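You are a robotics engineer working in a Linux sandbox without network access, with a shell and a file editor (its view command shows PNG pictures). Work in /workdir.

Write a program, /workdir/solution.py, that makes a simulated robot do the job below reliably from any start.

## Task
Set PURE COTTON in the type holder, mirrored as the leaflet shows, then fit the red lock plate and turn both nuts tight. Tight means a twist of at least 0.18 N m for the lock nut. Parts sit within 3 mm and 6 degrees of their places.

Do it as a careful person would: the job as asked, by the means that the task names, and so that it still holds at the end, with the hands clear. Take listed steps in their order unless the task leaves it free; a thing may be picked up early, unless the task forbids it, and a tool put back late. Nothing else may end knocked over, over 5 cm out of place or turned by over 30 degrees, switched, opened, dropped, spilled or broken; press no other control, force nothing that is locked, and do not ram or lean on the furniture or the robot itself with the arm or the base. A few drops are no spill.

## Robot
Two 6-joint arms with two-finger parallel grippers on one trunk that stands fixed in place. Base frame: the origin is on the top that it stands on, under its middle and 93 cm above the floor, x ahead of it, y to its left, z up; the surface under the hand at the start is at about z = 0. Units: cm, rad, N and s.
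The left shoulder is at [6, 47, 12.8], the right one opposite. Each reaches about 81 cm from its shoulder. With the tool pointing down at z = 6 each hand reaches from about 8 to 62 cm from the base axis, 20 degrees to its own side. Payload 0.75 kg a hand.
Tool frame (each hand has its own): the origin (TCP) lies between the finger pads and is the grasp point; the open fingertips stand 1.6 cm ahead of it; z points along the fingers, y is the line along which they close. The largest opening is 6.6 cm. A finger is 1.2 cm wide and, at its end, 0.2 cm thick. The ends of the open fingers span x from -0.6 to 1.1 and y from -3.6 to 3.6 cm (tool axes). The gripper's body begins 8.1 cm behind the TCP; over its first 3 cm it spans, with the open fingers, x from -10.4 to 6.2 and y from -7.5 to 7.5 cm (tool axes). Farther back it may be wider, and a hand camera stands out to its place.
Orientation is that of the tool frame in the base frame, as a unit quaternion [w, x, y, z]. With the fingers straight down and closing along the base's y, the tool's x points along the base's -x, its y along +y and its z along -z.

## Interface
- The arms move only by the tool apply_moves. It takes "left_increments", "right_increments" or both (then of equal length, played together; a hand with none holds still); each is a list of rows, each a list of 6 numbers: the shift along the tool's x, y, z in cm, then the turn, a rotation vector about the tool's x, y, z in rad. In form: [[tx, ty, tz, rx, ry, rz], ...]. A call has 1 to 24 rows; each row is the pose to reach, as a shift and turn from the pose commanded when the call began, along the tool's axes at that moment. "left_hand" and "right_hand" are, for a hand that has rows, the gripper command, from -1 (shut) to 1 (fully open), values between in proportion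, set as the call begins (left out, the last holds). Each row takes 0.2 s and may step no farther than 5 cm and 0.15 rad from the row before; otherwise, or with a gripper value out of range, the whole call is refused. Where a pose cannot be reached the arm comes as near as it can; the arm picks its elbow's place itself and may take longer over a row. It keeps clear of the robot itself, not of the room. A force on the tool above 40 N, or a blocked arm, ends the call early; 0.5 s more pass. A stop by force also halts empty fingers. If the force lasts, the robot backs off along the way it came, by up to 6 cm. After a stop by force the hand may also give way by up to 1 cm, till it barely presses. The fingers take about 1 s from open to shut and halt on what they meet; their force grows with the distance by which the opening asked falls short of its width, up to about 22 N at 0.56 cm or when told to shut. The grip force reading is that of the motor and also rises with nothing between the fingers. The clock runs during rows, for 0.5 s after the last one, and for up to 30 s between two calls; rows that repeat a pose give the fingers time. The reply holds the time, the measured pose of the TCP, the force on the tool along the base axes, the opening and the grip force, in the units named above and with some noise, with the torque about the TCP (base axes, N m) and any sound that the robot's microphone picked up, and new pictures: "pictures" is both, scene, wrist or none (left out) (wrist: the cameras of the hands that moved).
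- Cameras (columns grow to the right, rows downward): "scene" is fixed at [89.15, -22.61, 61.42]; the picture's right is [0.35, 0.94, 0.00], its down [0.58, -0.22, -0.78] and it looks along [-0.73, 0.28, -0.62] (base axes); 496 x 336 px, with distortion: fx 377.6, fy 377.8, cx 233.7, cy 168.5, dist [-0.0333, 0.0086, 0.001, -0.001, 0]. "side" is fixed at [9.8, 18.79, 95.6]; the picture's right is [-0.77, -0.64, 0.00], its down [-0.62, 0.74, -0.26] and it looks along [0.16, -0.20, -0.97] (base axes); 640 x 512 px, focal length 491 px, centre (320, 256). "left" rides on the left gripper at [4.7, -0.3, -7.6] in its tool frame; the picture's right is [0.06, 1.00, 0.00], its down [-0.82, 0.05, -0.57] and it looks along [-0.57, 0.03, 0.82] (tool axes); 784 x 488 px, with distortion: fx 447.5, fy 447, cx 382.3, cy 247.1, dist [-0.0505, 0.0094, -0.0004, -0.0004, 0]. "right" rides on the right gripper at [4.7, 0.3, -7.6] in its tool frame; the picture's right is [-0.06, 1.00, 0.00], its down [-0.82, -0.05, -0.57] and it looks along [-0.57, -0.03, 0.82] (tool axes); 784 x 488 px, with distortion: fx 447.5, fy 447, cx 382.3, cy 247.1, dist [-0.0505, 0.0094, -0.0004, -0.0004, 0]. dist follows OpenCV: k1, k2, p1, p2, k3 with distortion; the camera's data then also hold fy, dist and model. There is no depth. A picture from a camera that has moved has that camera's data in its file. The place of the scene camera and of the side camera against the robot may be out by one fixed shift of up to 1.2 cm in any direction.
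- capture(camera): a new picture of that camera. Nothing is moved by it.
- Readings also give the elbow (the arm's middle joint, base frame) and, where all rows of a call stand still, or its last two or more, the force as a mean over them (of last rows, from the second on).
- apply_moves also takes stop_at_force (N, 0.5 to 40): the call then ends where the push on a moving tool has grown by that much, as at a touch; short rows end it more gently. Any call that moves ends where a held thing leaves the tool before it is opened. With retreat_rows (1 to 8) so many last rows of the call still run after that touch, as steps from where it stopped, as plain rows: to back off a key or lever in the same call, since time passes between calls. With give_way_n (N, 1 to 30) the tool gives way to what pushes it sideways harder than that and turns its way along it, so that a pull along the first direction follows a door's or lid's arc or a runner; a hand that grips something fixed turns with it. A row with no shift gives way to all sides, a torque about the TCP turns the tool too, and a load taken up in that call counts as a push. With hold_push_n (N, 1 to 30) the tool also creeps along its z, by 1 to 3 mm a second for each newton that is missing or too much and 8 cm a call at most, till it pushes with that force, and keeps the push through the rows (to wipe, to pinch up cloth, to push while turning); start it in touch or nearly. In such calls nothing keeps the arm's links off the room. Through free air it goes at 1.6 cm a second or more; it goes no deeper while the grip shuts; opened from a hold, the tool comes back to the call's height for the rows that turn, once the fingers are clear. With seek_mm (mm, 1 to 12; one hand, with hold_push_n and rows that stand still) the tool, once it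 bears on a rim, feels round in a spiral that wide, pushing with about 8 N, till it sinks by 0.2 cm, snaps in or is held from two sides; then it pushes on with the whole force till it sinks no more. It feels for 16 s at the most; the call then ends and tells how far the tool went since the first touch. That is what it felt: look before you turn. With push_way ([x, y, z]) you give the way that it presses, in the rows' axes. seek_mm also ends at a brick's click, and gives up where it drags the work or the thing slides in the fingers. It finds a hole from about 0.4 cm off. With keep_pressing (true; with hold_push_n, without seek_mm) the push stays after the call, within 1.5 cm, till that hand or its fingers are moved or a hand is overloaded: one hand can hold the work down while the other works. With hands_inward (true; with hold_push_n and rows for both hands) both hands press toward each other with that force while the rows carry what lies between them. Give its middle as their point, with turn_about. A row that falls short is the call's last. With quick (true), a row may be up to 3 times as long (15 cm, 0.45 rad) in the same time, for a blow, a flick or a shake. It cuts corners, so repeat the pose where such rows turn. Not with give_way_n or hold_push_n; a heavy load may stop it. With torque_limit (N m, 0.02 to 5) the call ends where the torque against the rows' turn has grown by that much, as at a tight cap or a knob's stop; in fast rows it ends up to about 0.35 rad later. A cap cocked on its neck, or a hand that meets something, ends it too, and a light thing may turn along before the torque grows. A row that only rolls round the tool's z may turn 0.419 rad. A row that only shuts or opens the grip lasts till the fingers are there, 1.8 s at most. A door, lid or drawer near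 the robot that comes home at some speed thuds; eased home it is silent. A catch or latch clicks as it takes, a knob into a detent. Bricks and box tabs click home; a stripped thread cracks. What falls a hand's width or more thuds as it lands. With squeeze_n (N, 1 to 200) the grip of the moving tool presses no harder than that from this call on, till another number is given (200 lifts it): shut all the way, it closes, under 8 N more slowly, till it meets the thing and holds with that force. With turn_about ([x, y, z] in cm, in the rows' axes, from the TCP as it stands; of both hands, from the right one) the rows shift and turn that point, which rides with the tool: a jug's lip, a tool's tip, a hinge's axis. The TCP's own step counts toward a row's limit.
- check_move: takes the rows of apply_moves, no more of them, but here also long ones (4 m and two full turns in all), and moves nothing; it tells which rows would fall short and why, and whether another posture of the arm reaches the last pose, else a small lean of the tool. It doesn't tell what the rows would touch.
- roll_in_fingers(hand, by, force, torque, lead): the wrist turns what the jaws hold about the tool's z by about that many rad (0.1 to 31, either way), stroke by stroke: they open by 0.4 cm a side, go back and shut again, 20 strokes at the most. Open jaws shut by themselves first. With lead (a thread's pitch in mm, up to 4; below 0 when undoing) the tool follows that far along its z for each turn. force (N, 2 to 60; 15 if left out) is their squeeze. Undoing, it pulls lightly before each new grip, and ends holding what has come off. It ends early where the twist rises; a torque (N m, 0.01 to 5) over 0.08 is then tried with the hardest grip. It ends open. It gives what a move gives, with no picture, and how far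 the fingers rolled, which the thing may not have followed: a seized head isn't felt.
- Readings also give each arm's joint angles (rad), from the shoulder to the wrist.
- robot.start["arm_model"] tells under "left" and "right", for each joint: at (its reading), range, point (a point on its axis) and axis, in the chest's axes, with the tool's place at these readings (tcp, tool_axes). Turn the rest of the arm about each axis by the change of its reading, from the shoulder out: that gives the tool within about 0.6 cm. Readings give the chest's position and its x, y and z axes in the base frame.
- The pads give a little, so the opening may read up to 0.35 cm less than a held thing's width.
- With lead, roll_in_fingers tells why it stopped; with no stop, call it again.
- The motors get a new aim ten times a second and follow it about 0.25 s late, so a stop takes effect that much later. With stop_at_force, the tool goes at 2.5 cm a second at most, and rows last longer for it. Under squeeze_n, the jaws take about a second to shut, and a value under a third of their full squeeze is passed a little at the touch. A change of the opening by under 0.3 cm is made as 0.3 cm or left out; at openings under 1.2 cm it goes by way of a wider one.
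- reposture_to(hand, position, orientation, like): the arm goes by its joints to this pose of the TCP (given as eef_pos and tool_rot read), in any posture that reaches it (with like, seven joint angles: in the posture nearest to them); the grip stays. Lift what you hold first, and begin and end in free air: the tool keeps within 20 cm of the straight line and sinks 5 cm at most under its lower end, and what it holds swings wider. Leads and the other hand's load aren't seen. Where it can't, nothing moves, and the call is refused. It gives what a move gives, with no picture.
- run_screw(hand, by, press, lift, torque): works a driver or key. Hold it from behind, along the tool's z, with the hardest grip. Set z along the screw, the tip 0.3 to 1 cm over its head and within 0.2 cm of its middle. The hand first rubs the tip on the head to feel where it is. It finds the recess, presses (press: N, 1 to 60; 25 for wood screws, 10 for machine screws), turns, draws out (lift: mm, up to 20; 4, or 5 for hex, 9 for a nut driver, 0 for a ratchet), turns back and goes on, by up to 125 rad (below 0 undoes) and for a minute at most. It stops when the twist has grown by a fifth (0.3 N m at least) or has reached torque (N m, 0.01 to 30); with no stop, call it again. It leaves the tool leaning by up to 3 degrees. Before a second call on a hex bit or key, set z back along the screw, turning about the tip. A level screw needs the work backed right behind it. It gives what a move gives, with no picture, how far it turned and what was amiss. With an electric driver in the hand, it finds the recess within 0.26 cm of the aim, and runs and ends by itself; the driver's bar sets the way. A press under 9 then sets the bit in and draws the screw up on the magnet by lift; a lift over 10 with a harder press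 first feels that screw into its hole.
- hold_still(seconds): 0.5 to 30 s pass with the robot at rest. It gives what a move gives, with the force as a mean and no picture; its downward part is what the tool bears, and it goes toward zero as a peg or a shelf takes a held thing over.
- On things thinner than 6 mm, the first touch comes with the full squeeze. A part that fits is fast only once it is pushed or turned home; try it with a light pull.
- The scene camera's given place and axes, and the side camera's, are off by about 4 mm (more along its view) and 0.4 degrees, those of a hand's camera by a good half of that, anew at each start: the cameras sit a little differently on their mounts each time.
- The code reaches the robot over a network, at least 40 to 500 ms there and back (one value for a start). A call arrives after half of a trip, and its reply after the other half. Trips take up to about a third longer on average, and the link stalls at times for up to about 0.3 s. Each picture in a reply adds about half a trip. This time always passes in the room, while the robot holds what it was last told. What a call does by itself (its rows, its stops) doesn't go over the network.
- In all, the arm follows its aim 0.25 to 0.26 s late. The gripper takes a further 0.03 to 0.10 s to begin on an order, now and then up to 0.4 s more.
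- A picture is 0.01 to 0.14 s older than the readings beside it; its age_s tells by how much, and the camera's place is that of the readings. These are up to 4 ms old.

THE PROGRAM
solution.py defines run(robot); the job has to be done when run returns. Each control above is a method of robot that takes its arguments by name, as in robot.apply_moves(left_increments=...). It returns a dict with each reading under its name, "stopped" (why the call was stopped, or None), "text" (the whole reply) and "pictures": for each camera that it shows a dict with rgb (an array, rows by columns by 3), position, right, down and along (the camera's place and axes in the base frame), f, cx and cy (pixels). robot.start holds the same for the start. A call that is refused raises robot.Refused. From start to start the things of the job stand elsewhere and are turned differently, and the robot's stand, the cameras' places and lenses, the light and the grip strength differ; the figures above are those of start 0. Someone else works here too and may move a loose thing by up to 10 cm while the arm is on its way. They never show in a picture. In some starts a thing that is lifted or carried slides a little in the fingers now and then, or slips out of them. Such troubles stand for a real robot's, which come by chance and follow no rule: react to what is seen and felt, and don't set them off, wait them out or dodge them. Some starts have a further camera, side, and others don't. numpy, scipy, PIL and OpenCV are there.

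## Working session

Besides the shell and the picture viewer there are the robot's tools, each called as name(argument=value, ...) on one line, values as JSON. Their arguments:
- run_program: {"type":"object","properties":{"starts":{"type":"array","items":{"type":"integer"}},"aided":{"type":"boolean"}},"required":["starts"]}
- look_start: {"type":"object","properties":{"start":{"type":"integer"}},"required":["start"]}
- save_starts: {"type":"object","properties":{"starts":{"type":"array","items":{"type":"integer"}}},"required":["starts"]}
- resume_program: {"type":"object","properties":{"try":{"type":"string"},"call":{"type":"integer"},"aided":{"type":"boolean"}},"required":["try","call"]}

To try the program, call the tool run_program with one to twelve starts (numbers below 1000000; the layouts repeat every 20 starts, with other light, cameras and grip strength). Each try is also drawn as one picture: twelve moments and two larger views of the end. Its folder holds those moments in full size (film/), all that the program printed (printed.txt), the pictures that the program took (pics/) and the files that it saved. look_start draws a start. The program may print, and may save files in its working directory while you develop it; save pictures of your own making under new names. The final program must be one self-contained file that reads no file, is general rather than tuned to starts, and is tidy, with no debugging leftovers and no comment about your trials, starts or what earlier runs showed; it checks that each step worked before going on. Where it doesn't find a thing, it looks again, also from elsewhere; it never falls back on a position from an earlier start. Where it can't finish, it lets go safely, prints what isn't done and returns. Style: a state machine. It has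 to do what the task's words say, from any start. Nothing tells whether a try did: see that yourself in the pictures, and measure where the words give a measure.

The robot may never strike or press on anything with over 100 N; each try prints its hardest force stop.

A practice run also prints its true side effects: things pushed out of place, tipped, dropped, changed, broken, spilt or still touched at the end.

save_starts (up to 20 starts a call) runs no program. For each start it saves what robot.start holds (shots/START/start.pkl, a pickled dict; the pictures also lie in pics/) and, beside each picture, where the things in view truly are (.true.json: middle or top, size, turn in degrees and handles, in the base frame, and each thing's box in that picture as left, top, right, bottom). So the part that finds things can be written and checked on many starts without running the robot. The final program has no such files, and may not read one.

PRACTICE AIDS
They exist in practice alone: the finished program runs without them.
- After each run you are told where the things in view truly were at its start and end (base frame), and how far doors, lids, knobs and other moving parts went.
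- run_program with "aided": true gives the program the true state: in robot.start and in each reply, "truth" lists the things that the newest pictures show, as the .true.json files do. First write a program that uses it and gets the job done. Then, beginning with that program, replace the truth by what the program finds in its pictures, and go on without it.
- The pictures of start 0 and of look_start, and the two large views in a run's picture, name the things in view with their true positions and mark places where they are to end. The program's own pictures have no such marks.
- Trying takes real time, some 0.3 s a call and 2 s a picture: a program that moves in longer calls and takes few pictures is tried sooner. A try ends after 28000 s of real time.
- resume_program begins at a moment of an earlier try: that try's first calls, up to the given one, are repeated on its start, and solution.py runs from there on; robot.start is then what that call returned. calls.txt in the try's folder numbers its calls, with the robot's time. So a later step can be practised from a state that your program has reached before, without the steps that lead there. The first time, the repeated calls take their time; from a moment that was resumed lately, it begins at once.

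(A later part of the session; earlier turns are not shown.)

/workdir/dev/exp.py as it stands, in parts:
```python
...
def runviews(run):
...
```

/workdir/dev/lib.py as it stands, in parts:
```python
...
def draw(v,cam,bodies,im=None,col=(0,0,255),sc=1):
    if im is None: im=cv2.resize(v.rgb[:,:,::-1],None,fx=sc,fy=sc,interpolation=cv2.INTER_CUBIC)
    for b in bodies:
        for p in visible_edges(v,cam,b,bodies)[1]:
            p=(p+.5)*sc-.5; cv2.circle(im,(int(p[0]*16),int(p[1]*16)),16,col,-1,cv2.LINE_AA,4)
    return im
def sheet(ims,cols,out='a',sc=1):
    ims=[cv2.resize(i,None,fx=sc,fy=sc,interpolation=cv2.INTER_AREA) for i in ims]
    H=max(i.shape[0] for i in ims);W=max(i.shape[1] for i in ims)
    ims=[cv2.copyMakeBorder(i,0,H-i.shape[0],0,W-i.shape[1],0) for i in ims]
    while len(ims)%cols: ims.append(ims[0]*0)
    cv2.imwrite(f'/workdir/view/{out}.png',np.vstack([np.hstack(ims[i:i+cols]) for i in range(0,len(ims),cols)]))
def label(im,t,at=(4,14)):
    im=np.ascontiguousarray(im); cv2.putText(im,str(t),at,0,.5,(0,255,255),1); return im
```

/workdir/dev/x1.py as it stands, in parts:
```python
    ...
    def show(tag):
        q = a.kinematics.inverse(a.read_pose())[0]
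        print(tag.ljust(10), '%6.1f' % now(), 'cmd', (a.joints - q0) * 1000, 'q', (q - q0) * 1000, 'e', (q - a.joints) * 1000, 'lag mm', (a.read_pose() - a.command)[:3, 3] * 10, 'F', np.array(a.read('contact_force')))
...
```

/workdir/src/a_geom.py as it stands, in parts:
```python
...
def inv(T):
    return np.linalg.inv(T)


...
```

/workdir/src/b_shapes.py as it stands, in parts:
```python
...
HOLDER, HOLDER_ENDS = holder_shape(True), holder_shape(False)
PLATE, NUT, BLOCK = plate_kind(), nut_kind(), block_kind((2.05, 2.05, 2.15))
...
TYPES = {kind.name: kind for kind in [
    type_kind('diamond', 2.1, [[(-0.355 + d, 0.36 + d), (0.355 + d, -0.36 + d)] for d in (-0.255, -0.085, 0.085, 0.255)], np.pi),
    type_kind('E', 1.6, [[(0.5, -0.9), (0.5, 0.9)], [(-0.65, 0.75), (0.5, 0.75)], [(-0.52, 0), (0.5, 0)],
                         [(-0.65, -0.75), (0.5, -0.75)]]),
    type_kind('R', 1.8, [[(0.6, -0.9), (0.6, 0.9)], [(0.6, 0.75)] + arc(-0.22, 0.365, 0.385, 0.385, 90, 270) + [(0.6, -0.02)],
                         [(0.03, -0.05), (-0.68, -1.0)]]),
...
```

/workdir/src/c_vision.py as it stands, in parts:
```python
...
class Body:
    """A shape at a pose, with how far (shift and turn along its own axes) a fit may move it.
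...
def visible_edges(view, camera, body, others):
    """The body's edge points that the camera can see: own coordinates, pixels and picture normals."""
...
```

run_program(starts=[121,123], aided=true)

```text
start 121: the program ran to its end; ended at 1588 s after 740 calls; force stops 0; side effects: none; picture: runs/022_start121/film.png
truly, at the start (base frame, cm): type holder middle [34.0, 0.6, 2.7], turned -90.0 degrees; diamond type middle [46.0, 18.9, 2.3], turned -52.0 degrees; letter e type middle [43.3, -9.3, 2.3], turned -107.0 degrees; letter r type middle [18.5, 4.8, 0.9], turned -109.0 degrees; letter u type middle [49.9, -18.8, 2.3], turned -112.0 degrees; letter p type middle [23.4, 1.7, 2.3], turned 53.0 degrees; diamond type middle [44.0, 13.6, 2.3], turned 39.0 degrees; letter n type middle [51.5, 9.1, 2.3], turned 13.0 degrees; letter o type middle [49.5, -8.1, 2.3], turned -76.0 degrees; letter t type middle [53.6, -2.9, 2.3], turned 85.0 degrees; letter t type middle [35.7, 14.5, 2.3], turned 171.0 degrees; letter o type middle [23.4, -16.4, 2.3], turned 175.0 degrees; letter c type middle [23.3, 13.4, 2.3], turned -160.0 degrees; lock plate middle [44.5, 1.7, 1.6], turned 90.0 degrees; lock nut middle [34.3, -20.7, 1.8], turned 2.0 degrees; lock nut middle [23.8, -6.4, 1.8], turned -126.0 degrees
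truly, at the end (base frame, cm): type holder middle [34.0, 0.8, 2.7], turned -90.0 degrees; diamond type middle [46.0, 18.9, 2.3], turned -52.0 degrees; letter e type middle [36.3, 5.8, 3.3], turned -90.0 degrees; letter r type middle [13.7, 3.1, 0.9], turned -156.0 degrees; letter u type middle [49.9, -18.8, 2.3], turned -112.0 degrees; letter p type middle [23.4, 1.7, 2.3], turned 53.0 degrees; diamond type middle [36.3, 7.7, 3.3], turned 90.0 degrees; letter n type middle [31.8, 7.7, 3.3], turned 90.0 degrees; letter o type middle [31.8, 5.8, 3.3], turned -90.0 degrees; letter t type middle [31.8, 2.2, 3.3], turned -90.0 degrees; letter t type middle [31.8, 3.9, 3.3], turned -90.0 degrees; letter o type middle [31.8, 0.4, 3.3], turned 90.0 degrees; letter c type middle [31.8, -1.6, 3.3], turned -90.0 degrees; lock plate middle [44.5, 1.7, 1.6], turned 90.0 degrees; lock nut middle [34.3, -20.7, 1.8], turned 2.0 degrees; lock nut middle [23.8, -6.4, 1.8], turned -126.0 degrees
[461] pick: the type was not gripped
[1588] Not done: the R is not in its place; the U is not in its place; the P is not in its place; the diamond is not in its place; the lock plate is not in i

start 123: the program ran to its end; ended at 1519 s after 674 calls; force stops 0; side effects: none; picture: runs/022_start123/film.png
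truly, at the start (base frame, cm): type holder middle [32.8, 5.9, 2.7], turned -176.0 degrees; diamond type middle [42.1, -8.1, 2.3], turned -175.0 degrees; letter e type middle [37.8, -2.1, 2.3], turned 109.0 degrees; letter r type middle [46.7, 1.0, 2.3], turned -140.0 degrees; letter u type middle [50.7, -15.7, 2.3], turned 120.0 degrees; letter p type middle [35.5, -13.7, 2.3], turned -105.0 degrees; diamond type middle [43.9, -18.7, 2.3], turned -26.0 degrees; letter n type middle [28.8, -22.3, 2.3], turned -68.0 degrees; letter o type middle [22.9, 17.5, 2.3], turned 115.0 degrees; letter t type middle [18.5, -20.8, 0.8], turned -177.0 degrees; letter t type middle [18.4, 24.3, 1.1], turned -111.0 degrees; letter o type middle [51.3, 4.1, 2.3], turned -103.0 degrees; letter c type middle [30.8, -10.8, 2.3], turned 162.0 degrees; lock plate middle [50.4, 11.6, 1.6], turned -99.0 degrees; lock nut middle [48.0, -9.7, 1.8], turned 46.0 degrees; lock nut middle [20.1, 6.6, 1.1], turned -137.0 degrees
truly, at the end (base frame, cm): type holder middle [33.0, 6.3, 2.7], turned -177.0 degrees; diamond type middle [30.9, 3.9, 3.3], turned -177.0 degrees; letter e type middle [38.2, 4.4, 3.3], turned -177.0 degrees; letter r type middle [36.5, 4.3, 3.3], turned -177.0 degrees; letter u type middle [34.6, 4.1, 3.3], turned -177.0 degrees; letter p type middle [32.8, 4.0, 3.3], turned -177.0 degrees; diamond type middle [40.0, 4.5, 3.3], turned 3.0 degrees; letter n type middle [39.8, 9.0, 3.3], turned 3.0 degrees; letter o type middle [37.8, 8.8, 3.3], turned -177.0 degrees; letter t type middle [36.0, 8.7, 3.3], turned -177.0 degrees; letter t type middle [34.3, 8.6, 3.3], turned -177.0 degrees; letter o type middle [32.4, 8.5, 3.3], turned -177.0 degrees; letter c type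 middle [30.5, 8.4, 3.3], turned -176.0 degrees; lock plate middle [26.9, 6.0, 2.5], turned -176.0 degrees; lock nut middle [26.0, 3.1, 3.6], turned 14.0 degrees; lock nut middle [25.7, 8.6, 3.6], turned -100.0 degrees
[971] set_part: the lock nut does not go in
[1008] set_part: the lock nut does not go in
[1042] set_part: the lock nut does not go in
[1519] The type is set, the plate is fitted and both nuts are tight.
```

```bash
cd /workdir; cat > dev/lg.sh <<'EOF'
#!/bin/sh
# lg.sh RUN from to  -> log lines between these times
awk -v a=$2 -v b=$3 '{ if (match($0,/t=[0-9]+/)) t=substr($0,RSTART+2,RLENGTH-2)+0; if (t>=a && t<=b) print }' /workdir/runs/$1/log.txt
EOF
chmod +x dev/lg.sh; dev/lg.sh 022_start121 385 530 | cut -c1-170
```

```text
   look #62 right t=385
      searched 0.93 n117 moved [ 0.04 -0.    0.03 -0.02 -0.13 -0.03]
      confirm C@[23.9  13.78  2.37]y-159t0
pick t=385 cpu=21 right
         nudge miss [-0.1   0.01  0.61]  F [-6.  1. -0.] t=388
         nudge miss [-0.12 -0.15  0.35]  F [18. -2. -3.] t=389
         nudge miss [-0.05 -0.04  0.05] trim F [-9.  0.  1.] t=391
        steer [-0.16 -0.07  0.46]
         nudge miss [-0.05  0.25  0.02]  F [11. -2. -1.] t=393
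         nudge miss [ 0.03  0.04 -0.07] trim F [-16.   3.   1.] t=395
        steer [-0.03  0.1  -0.15]
         shut gap 2.11 gf 32.0
         nudge miss [-0.1  -0.02 -0.31]  F [-20.   3.   1.] t=398
set_part t=398 cpu=21 right
   look #63 right t=403
      load 0.86 n83 vs plan [0.16 0.   0.2  0.17 0.48 0.17] gap 2.11
      holder 0.84 off [-0.19  0.02  0.07  0.21  0.3  -0.02] at [34.55  1.24] -89.5 true [34.0, 0.7] -90.0
         nudge miss [ 0.08 -0.14 -0.47]  F [-2.  1. -1.] t=405
         nudge miss [ 0.07 -0.01 -0.23]  F [-3.  2. -1.] t=407
        steer [ 0.07 -0.01 -0.23]
   look #64 right t=407
      load 0.86 n83 vs plan [0.18 0.   0.2  0.17 0.17 0.25] gap 2.11
      holder 0.85 off [ 0.06 -0.02  0.11 -0.03  0.35  0.42] at [34.53  1.18] -89.1 true [34.0, 0.7] -90.0
         nudge miss [0.09 0.06 0.01]  F [ 1. -2. -2.] t=409
         nudge miss [-0.06  0.11  0.17] trim F [ 3. -2. -4.] t=410
         nudge miss [-0.05 -0.03  0.03] trim F [-3.  3. -1.] t=412
        steer [-0.02 -0.03  0.21]
         nudge miss [ 0.02 -0.   -0.2 ]  F [-7.  6. -0.] t=413
         nudge miss [ 0.36 -0.04 -0.  ]  F [ 2. -1. -2.] t=415
         nudge miss [0.21 0.02 0.03]  F [11. -6. -3.] t=416
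         nudge miss [ 0.07 -0.01 -0.04] trim F [11. -7. -3.] t=418
        steer [0.12 0.01 0.08]
         nudge miss [0.07 0.1  0.1 ]  F [11. -6. -1.] t=419
        steer [0.07 0.1  0.1 ]
   look #65 right t=419
      load 0.86 n83 vs plan [ 0.23 -0.    0.23  0.19  0.13  0.19] gap 2.11
      holder 0.81 off [-0.12  0.11  0.18 -0.1   0.5  -0.35] at [34.64  1.31] -89.5 true [34.0, 0.8] -90.0
release t=419 cpu=22 right
         nudge miss [-0.26 -0.05 -0.33]  F [ 1. -2. -3.] t=423
   look #66 right t=424
      holder 0.86 off [ 0.01 -0.06  0.12 -0.08  0.45 -0.09] at [34.58  1.3 ] -89.5 true [34.0, 0.8] -90.0
      place C 0.87 n74 off [ 0.04  0.01 -0.   -0.    0.01  0.47]
inspect t=424 cpu=22 right
   ?type@[19.05  5.04  1.07]y0t0
   look #67 right t=430
   look #68 right t=435
      identify 0.85 type@[19.12  5.18  1.1 ]y21t1
      read_block type@[19.12  5.18  1.1 ]y-97t90 [1.85 2.16 2.16] [-0.93 -0.36 -0.  ] False
   look #69 right t=442
      identify 0.88 type@[19.1   5.17  1.08]y21t2
      read_block type@[19.1   5.17  1.08]y-170t90 [1.65 2.16 2.16] [-0.93 -0.36 -0.  ] True
approach t=442 cpu=29 right
   right type@[19.1   5.17  1.08]y-170t90 -> aside [26.87 -1.99  1.4 ] tilt 20 tooltilt 30 open 4.2 cost 7.5
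   look #70 right t=453
      searched 0.84 n73 moved [ 0.   -0.05 -0.   -0.4  -0.14 -0.01]
      confirm type@[19.12  5.13  1.08]y-153t90
pick t=453 cpu=30 right
         nudge miss [ 0.09  0.18 -0.01]  F [-1. -0. -1.] t=456
         nudge miss [ 0.11  0.12 -0.04]  F [10.  0. -2.] t=457
        steer [ 0.11  0.12 -0.04]
         nudge miss [-0.09 -0.05  0.07]  F [ 4.  0. -2.] t=459
        steer [-0.09 -0.05  0.07]
         shut gap 0.0 gf 15.4
pick: the type was not gripped
recover t=461 cpu=30 right
         nudge miss [-0.08 -0.03 -0.39]  F [-5.  1. -2.] t=466
inspect t=466 cpu=30 right
   ?type@[19.12  5.14  1.08]y-153t90
   look #71 right t=471
   look #72 right t=478
inspect t=478 cpu=30 right
   ?type@[ 54.88 -27.31   1.07]y0t0
   look #73 right t=483
   look #74 right t=487
inspect t=487 cpu=31 right
   ?type@[ 52.44 -27.32   1.07]y0t0
   look #75 right t=492
   look #76 right t=496
inspect t=496 cpu=31 right
   ?type@[ 28.77 -27.49   1.07]y0t0
   look #77 right t=501
   look #78 right t=505
      identify 0.59 lock nut@[ 28.07 -26.7    0.8 ]y-37t87
   look #79 right t=513
      identify 0.60 type@[ 28.3  -26.73   1.27]y7t53
      read_block type@[ 28.3  -26.73   1.27]y7t89 [1.85 2.16 2.16] [ 0.1  -0.99  0.01] False
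   look #80 right t=521
      identify 0.55 type@[ 28.33 -26.72   1.24]y7t52
      read_block type@[ 28.33 -26.72   1.24]y7t89 [1.85 2.16 2.16] [ 0.09 -1.    0.02] False
   look #81 right t=529
      identify 0.56 type@[ 28.58 -26.71   1.49]y3t55
      read_block type@[ 28.58 -26.71   1.49]y3t91 [2.16 1.85 2.16] [ 0.07 -1.   -0.01] False
inspect t=529 cpu=47 right
   ?type@[ 47.77 -28.11   1.07]y0t0
```

```bash
cd /workdir/dev; cat > show.py <<'EOF'
from exp import *
# show.py RUN i j k ... : views with the known parts drawn
V=runviews(sys.argv[1]); ims=[]
KINDS={**TYPES,'lock plate':PLATE,'lock nut':NUT,'type':BLOCK}
for i in map(int,sys.argv[2:]):
    v=V[i]; d=v.d; B=[Body(KINDS[n].shape,T) for n,T,s in d['parts'] if s]
    if 'seen_load' in d: B.append(Body(KINDS[d['load'][0]].shape,inv(d['mount'])@d['seen_load'],held=True))
    if 'seen_holder' in d: B.append(Body(HOLDER,d['seen_holder']))
    im=v.rgb[:,:,::-1].copy()
    for b in B:
        for p in visible_edges(v,v.pose,b,B)[1]: im[int(round(p[1])),int(round(p[0]))]=(255,0,255)
    ims.append(label(im,f"#{i} {d['state']} t={d['time']:.0f}"))
sheet(ims,2 if len(ims)<5 else 3,sc=1 if len(ims)<5 else .7)
EOF
python3 show.py 022_start121 69 70 71 72; grep -n "^survey\|^begin\|?type@\[1[0-9]" ../runs/022_start121/log.txt | head -30
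```

```text
17:begin_survey t=29 cpu=3 right
18:survey t=29 cpu=3 right
37:survey t=80 cpu=6 left
48:      ?type@[19.08  5.29  1.07]y0t0
408:   ?type@[19.05  5.04  1.07]y0t0
432:   ?type@[19.12  5.14  1.08]y-153t90
461:begin_survey t=541 cpu=47 right
462:survey t=541 cpu=47 right
470:survey t=570 cpu=48 left
480:      ?type@[14.85  3.24  1.07]y0t0
515:   ?type@[14.85  3.24  1.07]y0t0
535:begin_survey t=712 cpu=84 right
536:survey t=712 cpu=84 right
545:survey t=748 cpu=85 left
608:begin_survey t=891 cpu=108 right
609:survey t=891 cpu=108 right
619:survey t=927 cpu=109 left
677:begin_survey t=1046 cpu=131 right
678:survey t=1046 cpu=131 right
688:survey t=1080 cpu=132 left
736:begin_survey t=1188 cpu=157 right
737:survey t=1188 cpu=157 right
747:survey t=1228 cpu=158 left
798:begin_survey t=1331 cpu=183 right
799:survey t=1331 cpu=183 right
810:survey t=1378 cpu=185 left
847:begin_survey t=1446 cpu=197 right
848:survey t=1446 cpu=197 right
858:survey t=1487 cpu=199 left
901:begin_survey t=1585 cpu=217 right
```

View /workdir/view/a.png

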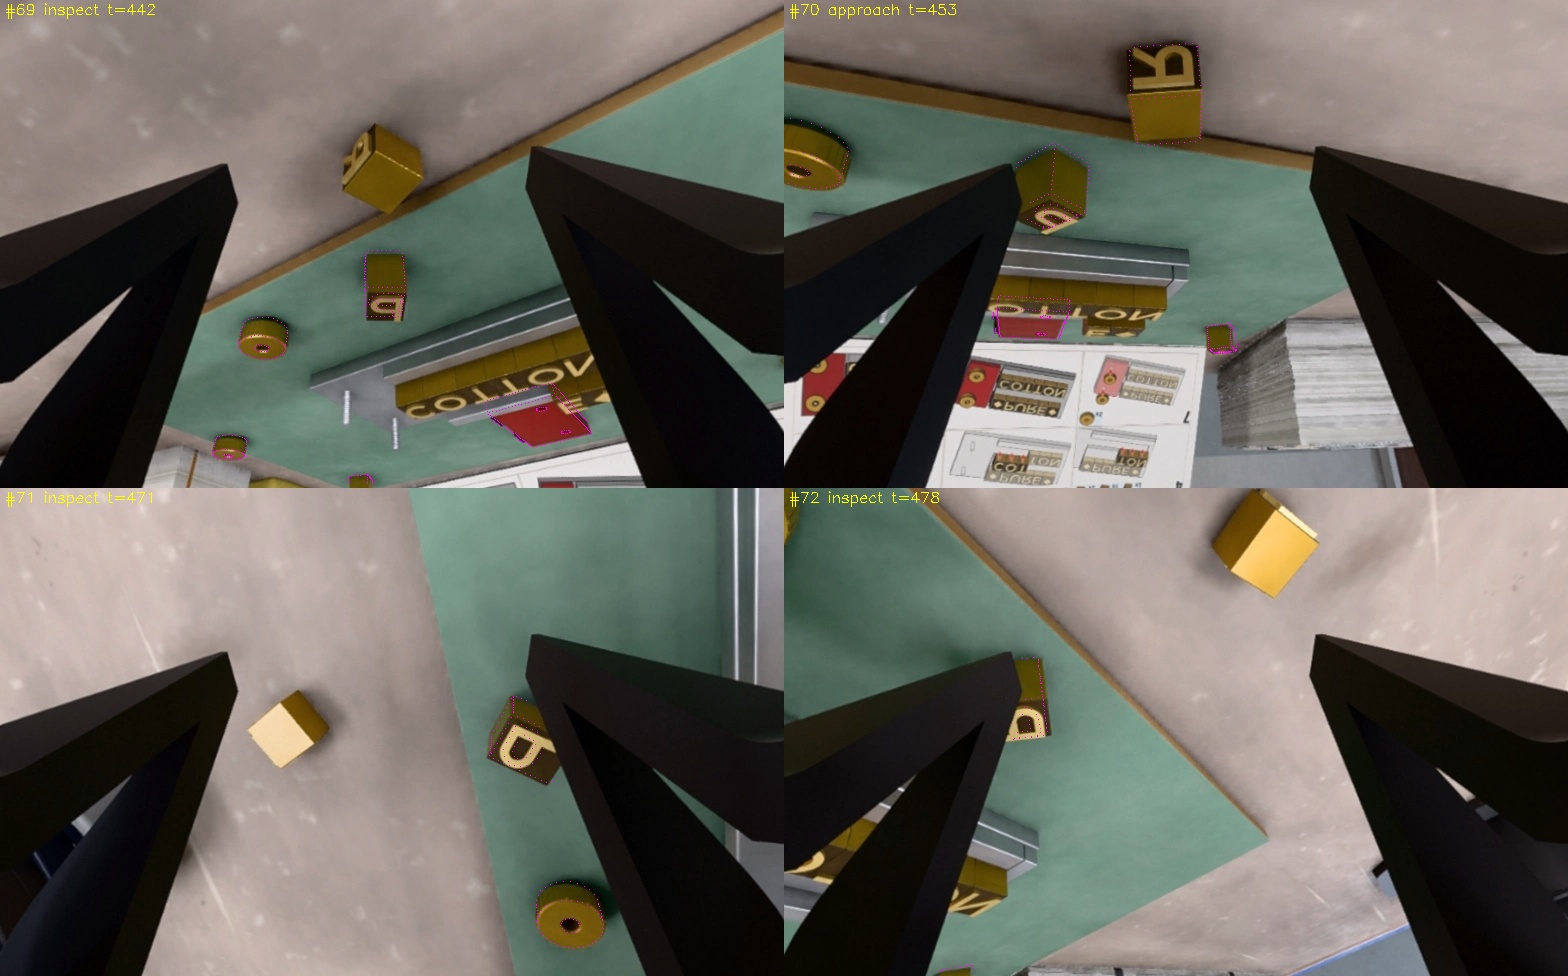

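```bash
cd /workdir; sed -n '478,535p;553,575p' runs/022_start121/log.txt | cut -c1-150; dev/lg.sh 022_start123 935 1012 | cut -c1-170
```

```text
      ?type@[ 46.24 -29.04   1.07]y0t0
      diamond@[46.42 19.48  2.26]y129t0
      ?type@[14.85  3.24  1.07]y0t0
      U@[ 50.87 -18.38   2.26]y-113t0
      ?type@[ 48.13 -27.78   1.07]y0t0
      ?type@[ 51.34 -27.69   1.07]y0t0
      ?type@[ 53.9  -27.65   1.07]y0t0
      lock nut@[ 34.99 -20.44   1.78]y-0t0
      lock plate@[45.05  2.46  1.68]y91t0
      lock nut@[24.43 -6.05  1.76]y-0t0
inspect t=584 cpu=50 left
   ?type@[ 28.78 -27.36   1.07]y0t0
   look #95 left t=589
   look #96 right t=602
      identify 0.62 type@[ 28.65 -26.68   1.95]y-7t31
      read_block type@[ 28.65 -26.68   1.95]y-7t76 [2.05 2.16 2.16] [ 0.   -0.97  0.24] False
   look #97 right t=607
      identify 0.65 lock nut@[ 29.56 -26.7    1.38]y-142t87
   look #98 right t=619
      identify 0.57 lock nut@[ 29.59 -26.7    1.53]y44t87
   look #99 right t=629
      identify 0.51 type@[ 28.74 -26.78   1.22]y0t13
      read_block type@[ 28.74 -26.78   1.22]y46t99 [1.65 2.16 2.16] [ 0.99  0.   -0.16] False
inspect t=629 cpu=66 right
   ?type@[ 53.9  -27.65   1.07]y0t0
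   look #100 right t=638
   look #101 right t=642
inspect t=642 cpu=66 right
   ?type@[ 51.34 -27.69   1.07]y0t0
   look #102 right t=646
   look #103 right t=651
   look #104 right t=655
inspect t=655 cpu=67 right
   ?type@[ 48.13 -27.78   1.07]y0t0
   look #105 right t=659
   look #106 right t=663
inspect t=663 cpu=67 right
   ?type@[14.85  3.24  1.07]y0t0
   look #107 right t=667
   look #108 right t=674
      identify 0.75 type@[14.24  3.41  1.1 ]y25t11
      read_block type@[14.24  3.41  1.1 ]y107t88 [2.16 2.05 2.16] [-0.9  -0.43  0.03] False
   look #109 right t=680
      identify 0.90 type@[14.22  3.53  1.12]y25t1
      read_block P@[14.21  3.52  1.12]y-130t90 [1.7 2.2 2.3] [-0.91 -0.42 -0.  ] True
inspect t=680 cpu=74 right
   ?type@[ 46.24 -29.04   1.07]y0t0
   look #110 right t=688
   look #111 right t=693
   look #112 right t=697
      identify 0.42 lock nut@[ 47.96 -26.78   2.39]y179t67
   look #113 right t=704
      identify 0.46 type@[ 45.76 -29.03   1.95]y4t1
      read_block type@[ 45.76 -29.03   1.95]y4t90 [2.16 2.16 2.05] [ 0.07 -1.    0.  ] False
   look #114 right t=712
      identify 0.34 type@[ 45.97 -28.68   2.41]y22t2
      read_block type@[ 45.97 -28.68   2.41]y22t90 [2.16 2.16 2.05] [ 0.37 -0.93 -0.  ] True
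begin_survey t=712 cpu=84 right
      P@[14.21  3.52  1.12]y-130t90
      P@[23.93  2.08  2.27]y54t0
      ?type@[ 45.8  -29.19   1.08]y0t0
      lock nut@[24.13 -5.83  1.76]y0t0
      lock nut@[ 34.9  -20.16   1.79]y0t0
      diamond@[46.3  19.67  2.25]y128t0
      U@[ 50.94 -18.33   2.25]y-112t0
      ?type@[ 48.19 -27.67   1.07]y0t0
      ?type@[ 50.6  -27.58   1.07]y0t0
      ?type@[ 53.11 -27.61   1.07]y0t0
      ?type@[ 55.62 -27.52   1.07]y0t0
      ?type@[ 29.23 -26.56   1.07]y0t0
      lock plate@[45.13  2.44  1.64]y91t0
inspect t=769 cpu=87 left
   ?type@[ 29.23 -26.56   1.07]y0t0
   look #129 right t=780
   look #130 right t=785
      identify 0.56 type@[ 28.74 -26.41   1.21]y90t19
      read_block type@[ 28.74 -26.41   1.21]y-120t74 [2.16 2.16 2.05] [-0.01  0.96  0.28] False
   look #131 right t=791
      identify 0.61 type@[ 29.   -26.69   1.98]y9t32
      read_block type@[ 29.   -26.69   1.98]y9t107 [2.16 2.16 2.05] [ 0.   -0.95 -0.3 ] False
   look #132 right t=804
         nudge miss [-0.11  0.11  0.3 ]  F [  6. -12.  -2.] t=936
set_part t=936 cpu=52 left
   look #108 left t=939
      load 0.81 n62 vs plan [ 0.21 -0.11 -0.45  0.26 -0.02 -0.01] gap 2.32
      holder 0.87 off [-0.16 -0.05  0.1  -0.41  0.2   0.24] at [33.01  6.08] -175.5 true [33.1, 6.2] -176.0
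         nudge miss [-0.05 -0.23 -0.46]  F [-1. -5. -3.] t=943
         nudge miss [ 0.05  0.02 -0.04]  F [ 1. -5. -3.] t=945
        steer [ 0.05  0.02 -0.04]
   look #109 left t=945
      load 0.72 n62 vs plan [ 0.22 -0.11 -0.46  0.34 -0.01 -0.01] gap 2.32
      holder 0.87 off [ 0.03  0.03  0.07 -0.27  0.21 -0.13] at [32.99  6.05] -175.6 true [33.1, 6.2] -176.0
         nudge miss [-0.13  0.05  0.06]  F [-1.  6. -0.] t=948
         nudge miss [0.05 0.01 0.06] trim F [-1.  3. -2.] t=950
         nudge miss [ 0.01  0.05 -0.01] trim F [-0.  6. -0.] t=952
        steer [0.01 0.05 0.05]
         nudge miss [-0.08 -0.04  0.38]  F [-0.  1.  2.] t=954
         nudge miss [-0.1  -0.01  0.1 ] trim F [-1.  1.  2.] t=956
         nudge miss [-0.03  0.04  0.07] trim F [-1. -2.  1.] t=958
        steer [-0.08 -0.02  0.06]
         nudge miss [-0.08 -0.01  0.44]  F [-0. -9.  5.] t=960
         nudge miss [-0.03  0.1   0.07] trim F [ 1. -3.  7.] t=961
         nudge miss [ 0.03  0.07 -0.02] trim F [-1. -5.  3.] t=963
        steer [-0.04  0.07  0.01]
         nudge miss [-0.05  0.08  0.44]  F [ 2.  6. 13.] t=965
         nudge miss [-0.01  0.08  0.01] trim F [-1. -7.  6.] t=967
         nudge miss [ 0.03  0.02 -0.02] trim F [-1. -5.  4.] t=969
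        steer [-0.04  0.02 -0.01]
         nudge miss [-0.03  0.05  0.42]  F [ 0. -0. 14.] t=971
        steer [-0.03  0.05 -0.  ]
set_part: the lock nut does not go in
recover t=971 cpu=53 left
         nudge miss [ 0.29 -0.38 -1.63]  F [ 0. -4. -3.] t=975
choose_for_load t=975 cpu=53 left
set_part t=975 cpu=53 left
   look #110 left t=977
      load 0.80 n62 vs plan [ 0.02 -0.01 -0.    0.01 -0.38  0.  ] gap 2.32
      holder 0.87 off [ 0.03  0.02  0.07 -0.52  0.18  0.08] at [32.95  6.02] -175.5 true [33.1, 6.1] -176.0
         nudge miss [0.01 0.01 0.11]  F [-1. -2. -1.] t=981
        steer [0.01 0.01 0.11]
   look #111 left t=981
      load 0.77 n62 vs plan [-0.01  0.    0.01 -0.11 -0.33  0.  ] gap 2.32
      holder 0.87 off [-0.04  0.03  0.08 -0.25  0.19 -0.07] at [32.99  6.  ] -175.6 true [33.1, 6.1] -176.0
         nudge miss [ 0.06  0.07 -0.03]  F [ 1. -0. -1.] t=984
         nudge miss [-0.08 -0.08  0.  ] trim F [-0. -4. -3.] t=986
         nudge miss [0.07 0.08 0.03] trim F [ 0.  1. -0.] t=987
         nudge miss [ 0.03 -0.03 -0.03] trim F [ 0.  1. -1.] t=989
         nudge miss [ 0.05  0.   -0.04] trim F [ 0.  0. -1.] t=991
        steer [ 0.08 -0.03 -0.02]
         nudge miss [-0.09  0.08  0.43]  F [1. 0. 1.] t=993
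         nudge miss [-0.12  0.08  0.03] trim F [-0.  1.  0.] t=995
         nudge miss [-0.1   0.03  0.06] trim F [-1. -2.  0.] t=997
        steer [-0.16  0.03 -0.03]
         nudge miss [-0.09  0.11  0.46]  F [-1. -5.  2.] t=999
         nudge miss [-0.03  0.05  0.02] trim F [-1. -3.  1.] t=1001
        steer [-0.06  0.05 -0.02]
         nudge miss [-0.07  0.01  0.44]  F [-1. -4.  6.] t=1003
         nudge miss [-0.05  0.02 -0.02] trim F [1. 2. 8.] t=1004
         nudge miss [-0.05  0.03  0.1 ] trim F [-0.  5.  8.] t=1006
        steer [-0.08  0.06  0.  ]
         nudge miss [-0.05  0.04  0.4 ]  F [ 1. -0. 11.] t=1008
        steer [-0.06  0.04 -0.  ]
set_part: the lock nut does not go in
recover t=1008 cpu=54 left
         nudge miss [ 0.39 -0.32 -1.51]  F [-1. -6. -4.] t=1012
choose_for_load t=1012 cpu=54 left
set_part t=1012 cpu=54 left
```

```bash
cd /workdir; dev/lg.sh 022_start123 1040 1200 | grep -v "nudge\|steer" | cut -c1-170; cd dev; python3 show.py 022_start123 108 109 111 113
```

```text
set_part: the lock nut does not go in
recover t=1042 cpu=55 left
choose_for_load t=1046 cpu=56 left
put_aside t=1046 cpu=56 left
   look #114 left t=1049
      load 0.75 n62 vs plan [ 0.02 -0.01 -0.01 -0.08 -0.14  0.  ] gap 2.32
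   look #115 left t=1059
approach t=1059 cpu=56 left
   left lock nut@[28.41 -2.59  1.79]y0t0 -> place tooltilt 0 open 4.5 cost 1.0
   look #116 left t=1065
      searched 0.77 n81 moved [-0.01 -0.04  0.13  0.08 -0.04  0.  ]
      confirm lock nut@[28.23 -2.65  1.96]y-0t0
pick t=1065 cpu=57 left
         shut gap 2.36 gf 32.9
set_part t=1079 cpu=57 left
   look #117 left t=1082
      load 0.78 n52 vs plan [ 0.05  0.22  0.05  2.49 -0.62 -0.01] gap 2.36
      holder 0.85 off [ 0.09 -0.03  0.05  0.15  0.26  0.01] at [32.94  6.  ] -175.6 true [33.1, 6.1] -175.0
   look #118 left t=1086
      load 0.79 n51 vs plan [ 0.08  0.22  0.08  3.2  -1.32 -0.03] gap 2.36
      holder 0.85 off [-0.   -0.03  0.03  0.34  0.24 -0.  ] at [32.94  6.03] -175.6 true [33.1, 6.1] -175.0
   look #119 left t=1091
      load 0.83 n51 vs plan [ 0.08  0.17  0.05  0.22 -0.87 -0.04] gap 2.36
      holder 0.87 off [0.04 0.01 0.12 0.02 0.32 0.09] at [32.9   6.01] -175.5 true [33.1, 6.1] -176.0
release t=1091 cpu=58 left
   look #120 left t=1098
      holder 0.83 off [-0.01  0.03  0.04  0.21  0.26 -0.19] at [32.9   5.98] -175.7 true [33.1, 6.1] -176.0
      place lock nut 0.71 n81 off [ 0.02  0.03  0.76 -0.19  0.19 -0.  ]
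reach_nut t=1098 cpu=59 left
   look #121 left t=1103
      holder 0.85 off [-0.03 -0.04  0.12 -0.06  0.31  0.04] at [32.93  6.02] -175.7 true [33.1, 6.1] -176.0
run_nut_down t=1107 cpu=60 left
         roll 0.00 -> None q5 2.60 twist 0.02 gap 4.75 z 6.80 t=1108
   look #122 left t=1108
      holder 0.81 off [-0.01  0.03  0.05 -0.4   0.4  -0.03] at [32.95  6.  ] -175.7 true [33.1, 6.1] -176.0
         shut gap 2.39 gf 33.5
         roll 5.20 -> None q5 -2.60 twist 0.11 gap 2.39 z 5.05 t=1127
run_nut_down t=1129 cpu=60 left
         roll -5.20 -> None q5 2.60 twist -0.04 gap 4.79 z 5.23 t=1133
   look #123 left t=1133
      holder 0.73 off [ 0.03 -0.    0.12 -0.48  0.37 -0.3 ] at [32.92  5.99] -176.0 true [33.1, 6.2] -176.0
         shut gap 2.39 gf 33.1
         roll 5.20 -> None q5 -2.60 twist 0.02 gap 2.39 z 5.13 t=1146
run_nut_down t=1148 cpu=61 left
         roll -5.20 -> None q5 2.60 twist -0.07 gap 4.79 z 5.24 t=1152
   look #124 left t=1152
      holder 0.75 off [ 0.03  0.01  0.05 -0.57  0.19  0.1 ] at [32.88  5.98] -175.9 true [33.1, 6.2] -176.0
         shut gap 2.36 gf 33.6
         roll 5.20 -> None q5 -2.60 twist 0.08 gap 2.32 z 5.20 t=1165
run_nut_down t=1167 cpu=61 left
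         roll -5.20 -> None q5 2.60 twist -0.02 gap 4.83 z 5.23 t=1171
   look #125 left t=1171
      holder 0.74 off [-0.04 -0.07  0.01 -0.63  0.21  0.03] at [32.92  6.05] -175.9 true [33.1, 6.2] -176.0
         shut gap 2.32 gf 32.7
         roll 5.20 -> None q5 -2.60 twist 0.02 gap 2.32 z 5.23 t=1182
run_nut_down t=1184 cpu=62 left
         roll -5.20 -> None q5 2.60 twist -0.02 gap 4.83 z 5.34 t=1188
   look #126 left t=1188
      holder 0.76 off [-0.04  0.02  0.11 -0.57  0.34  0.03] at [32.96  6.04] -175.8 true [33.1, 6.2] -176.0
         shut gap 2.32 gf 33.3
```

View /workdir/view/a.png

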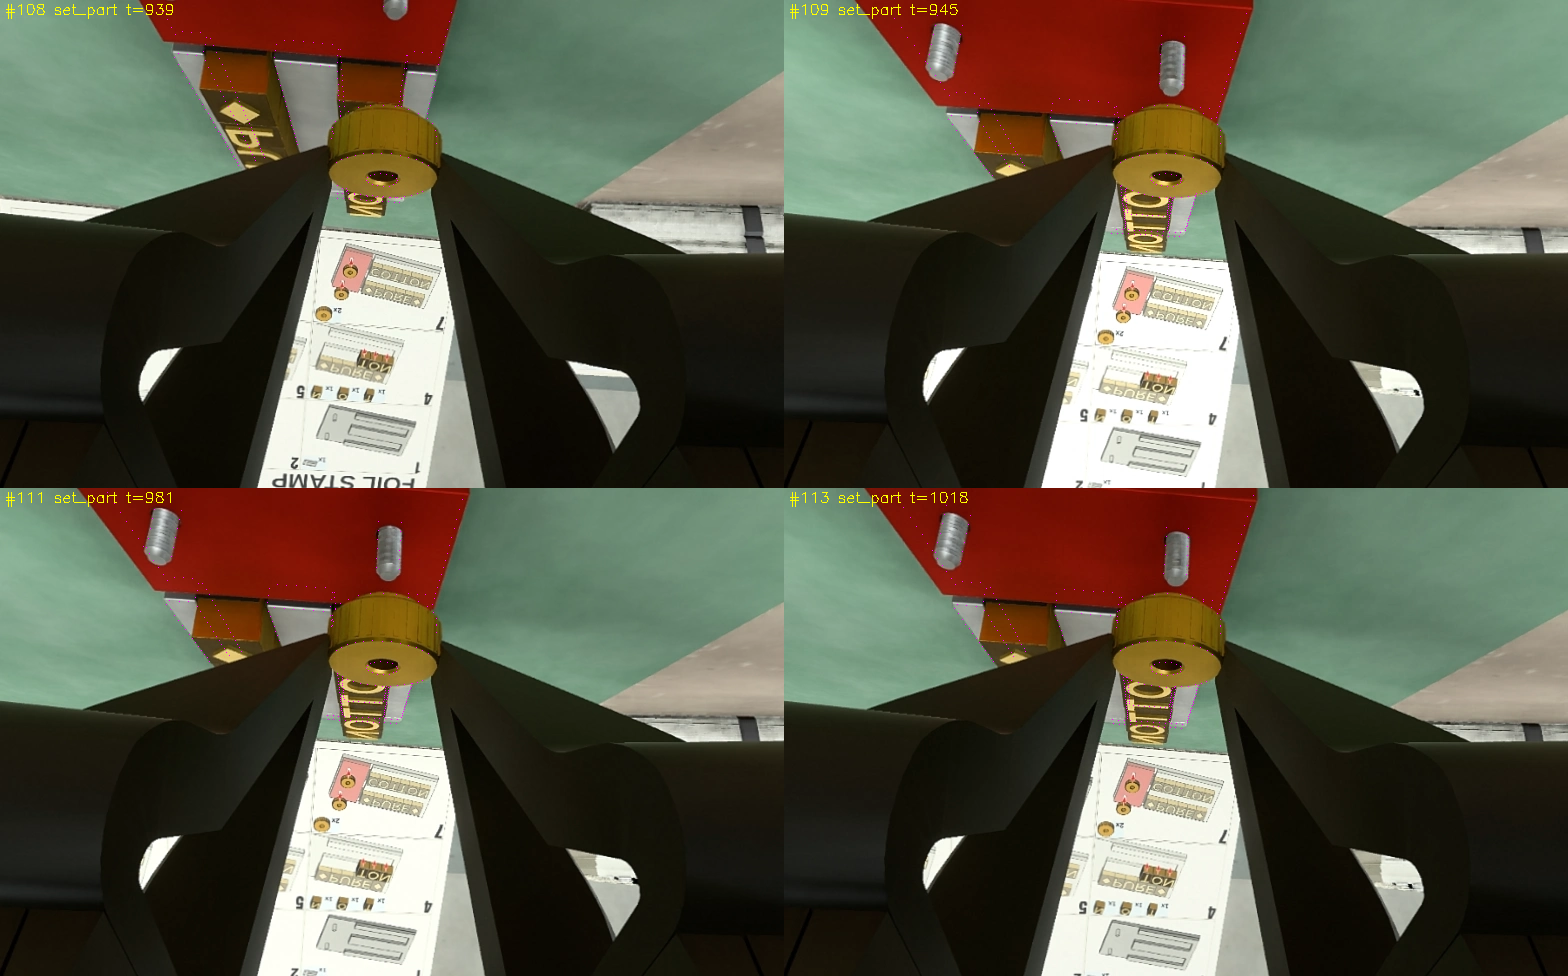

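```bash
cd /workdir/dev; cat > zoom.py <<'EOF'
from exp import *
# zoom.py RUN i j k ... : the held part with its fit, enlarged
V=runviews(sys.argv[1]); ims=[]
KINDS={**TYPES,'lock plate':PLATE,'lock nut':NUT,'type':BLOCK}
for i in map(int,sys.argv[2:]):
    v=V[i]; d=v.d; B=[]
    if 'seen_load' in d: B.append(Body(KINDS[d['load'][0]].shape,inv(d['mount'])@d['seen_load'],held=True))
    if 'seen_holder' in d: B.append(Body(HOLDER,d['seen_holder'])); B+=[Body(KINDS[n].shape,d['seen_holder']@T) for n,T,f in d['places'] if f]
    im=draw(v,v.pose,B,sc=3,col=(255,0,255))
    ims.append(label(im[0:720,800:1520],f"#{i} {d['state']} t={d['time']:.0f}"))
sheet(ims,2)
EOF
python3 zoom.py 022_start123 109 113 118 119
```

```text
(no output)
```

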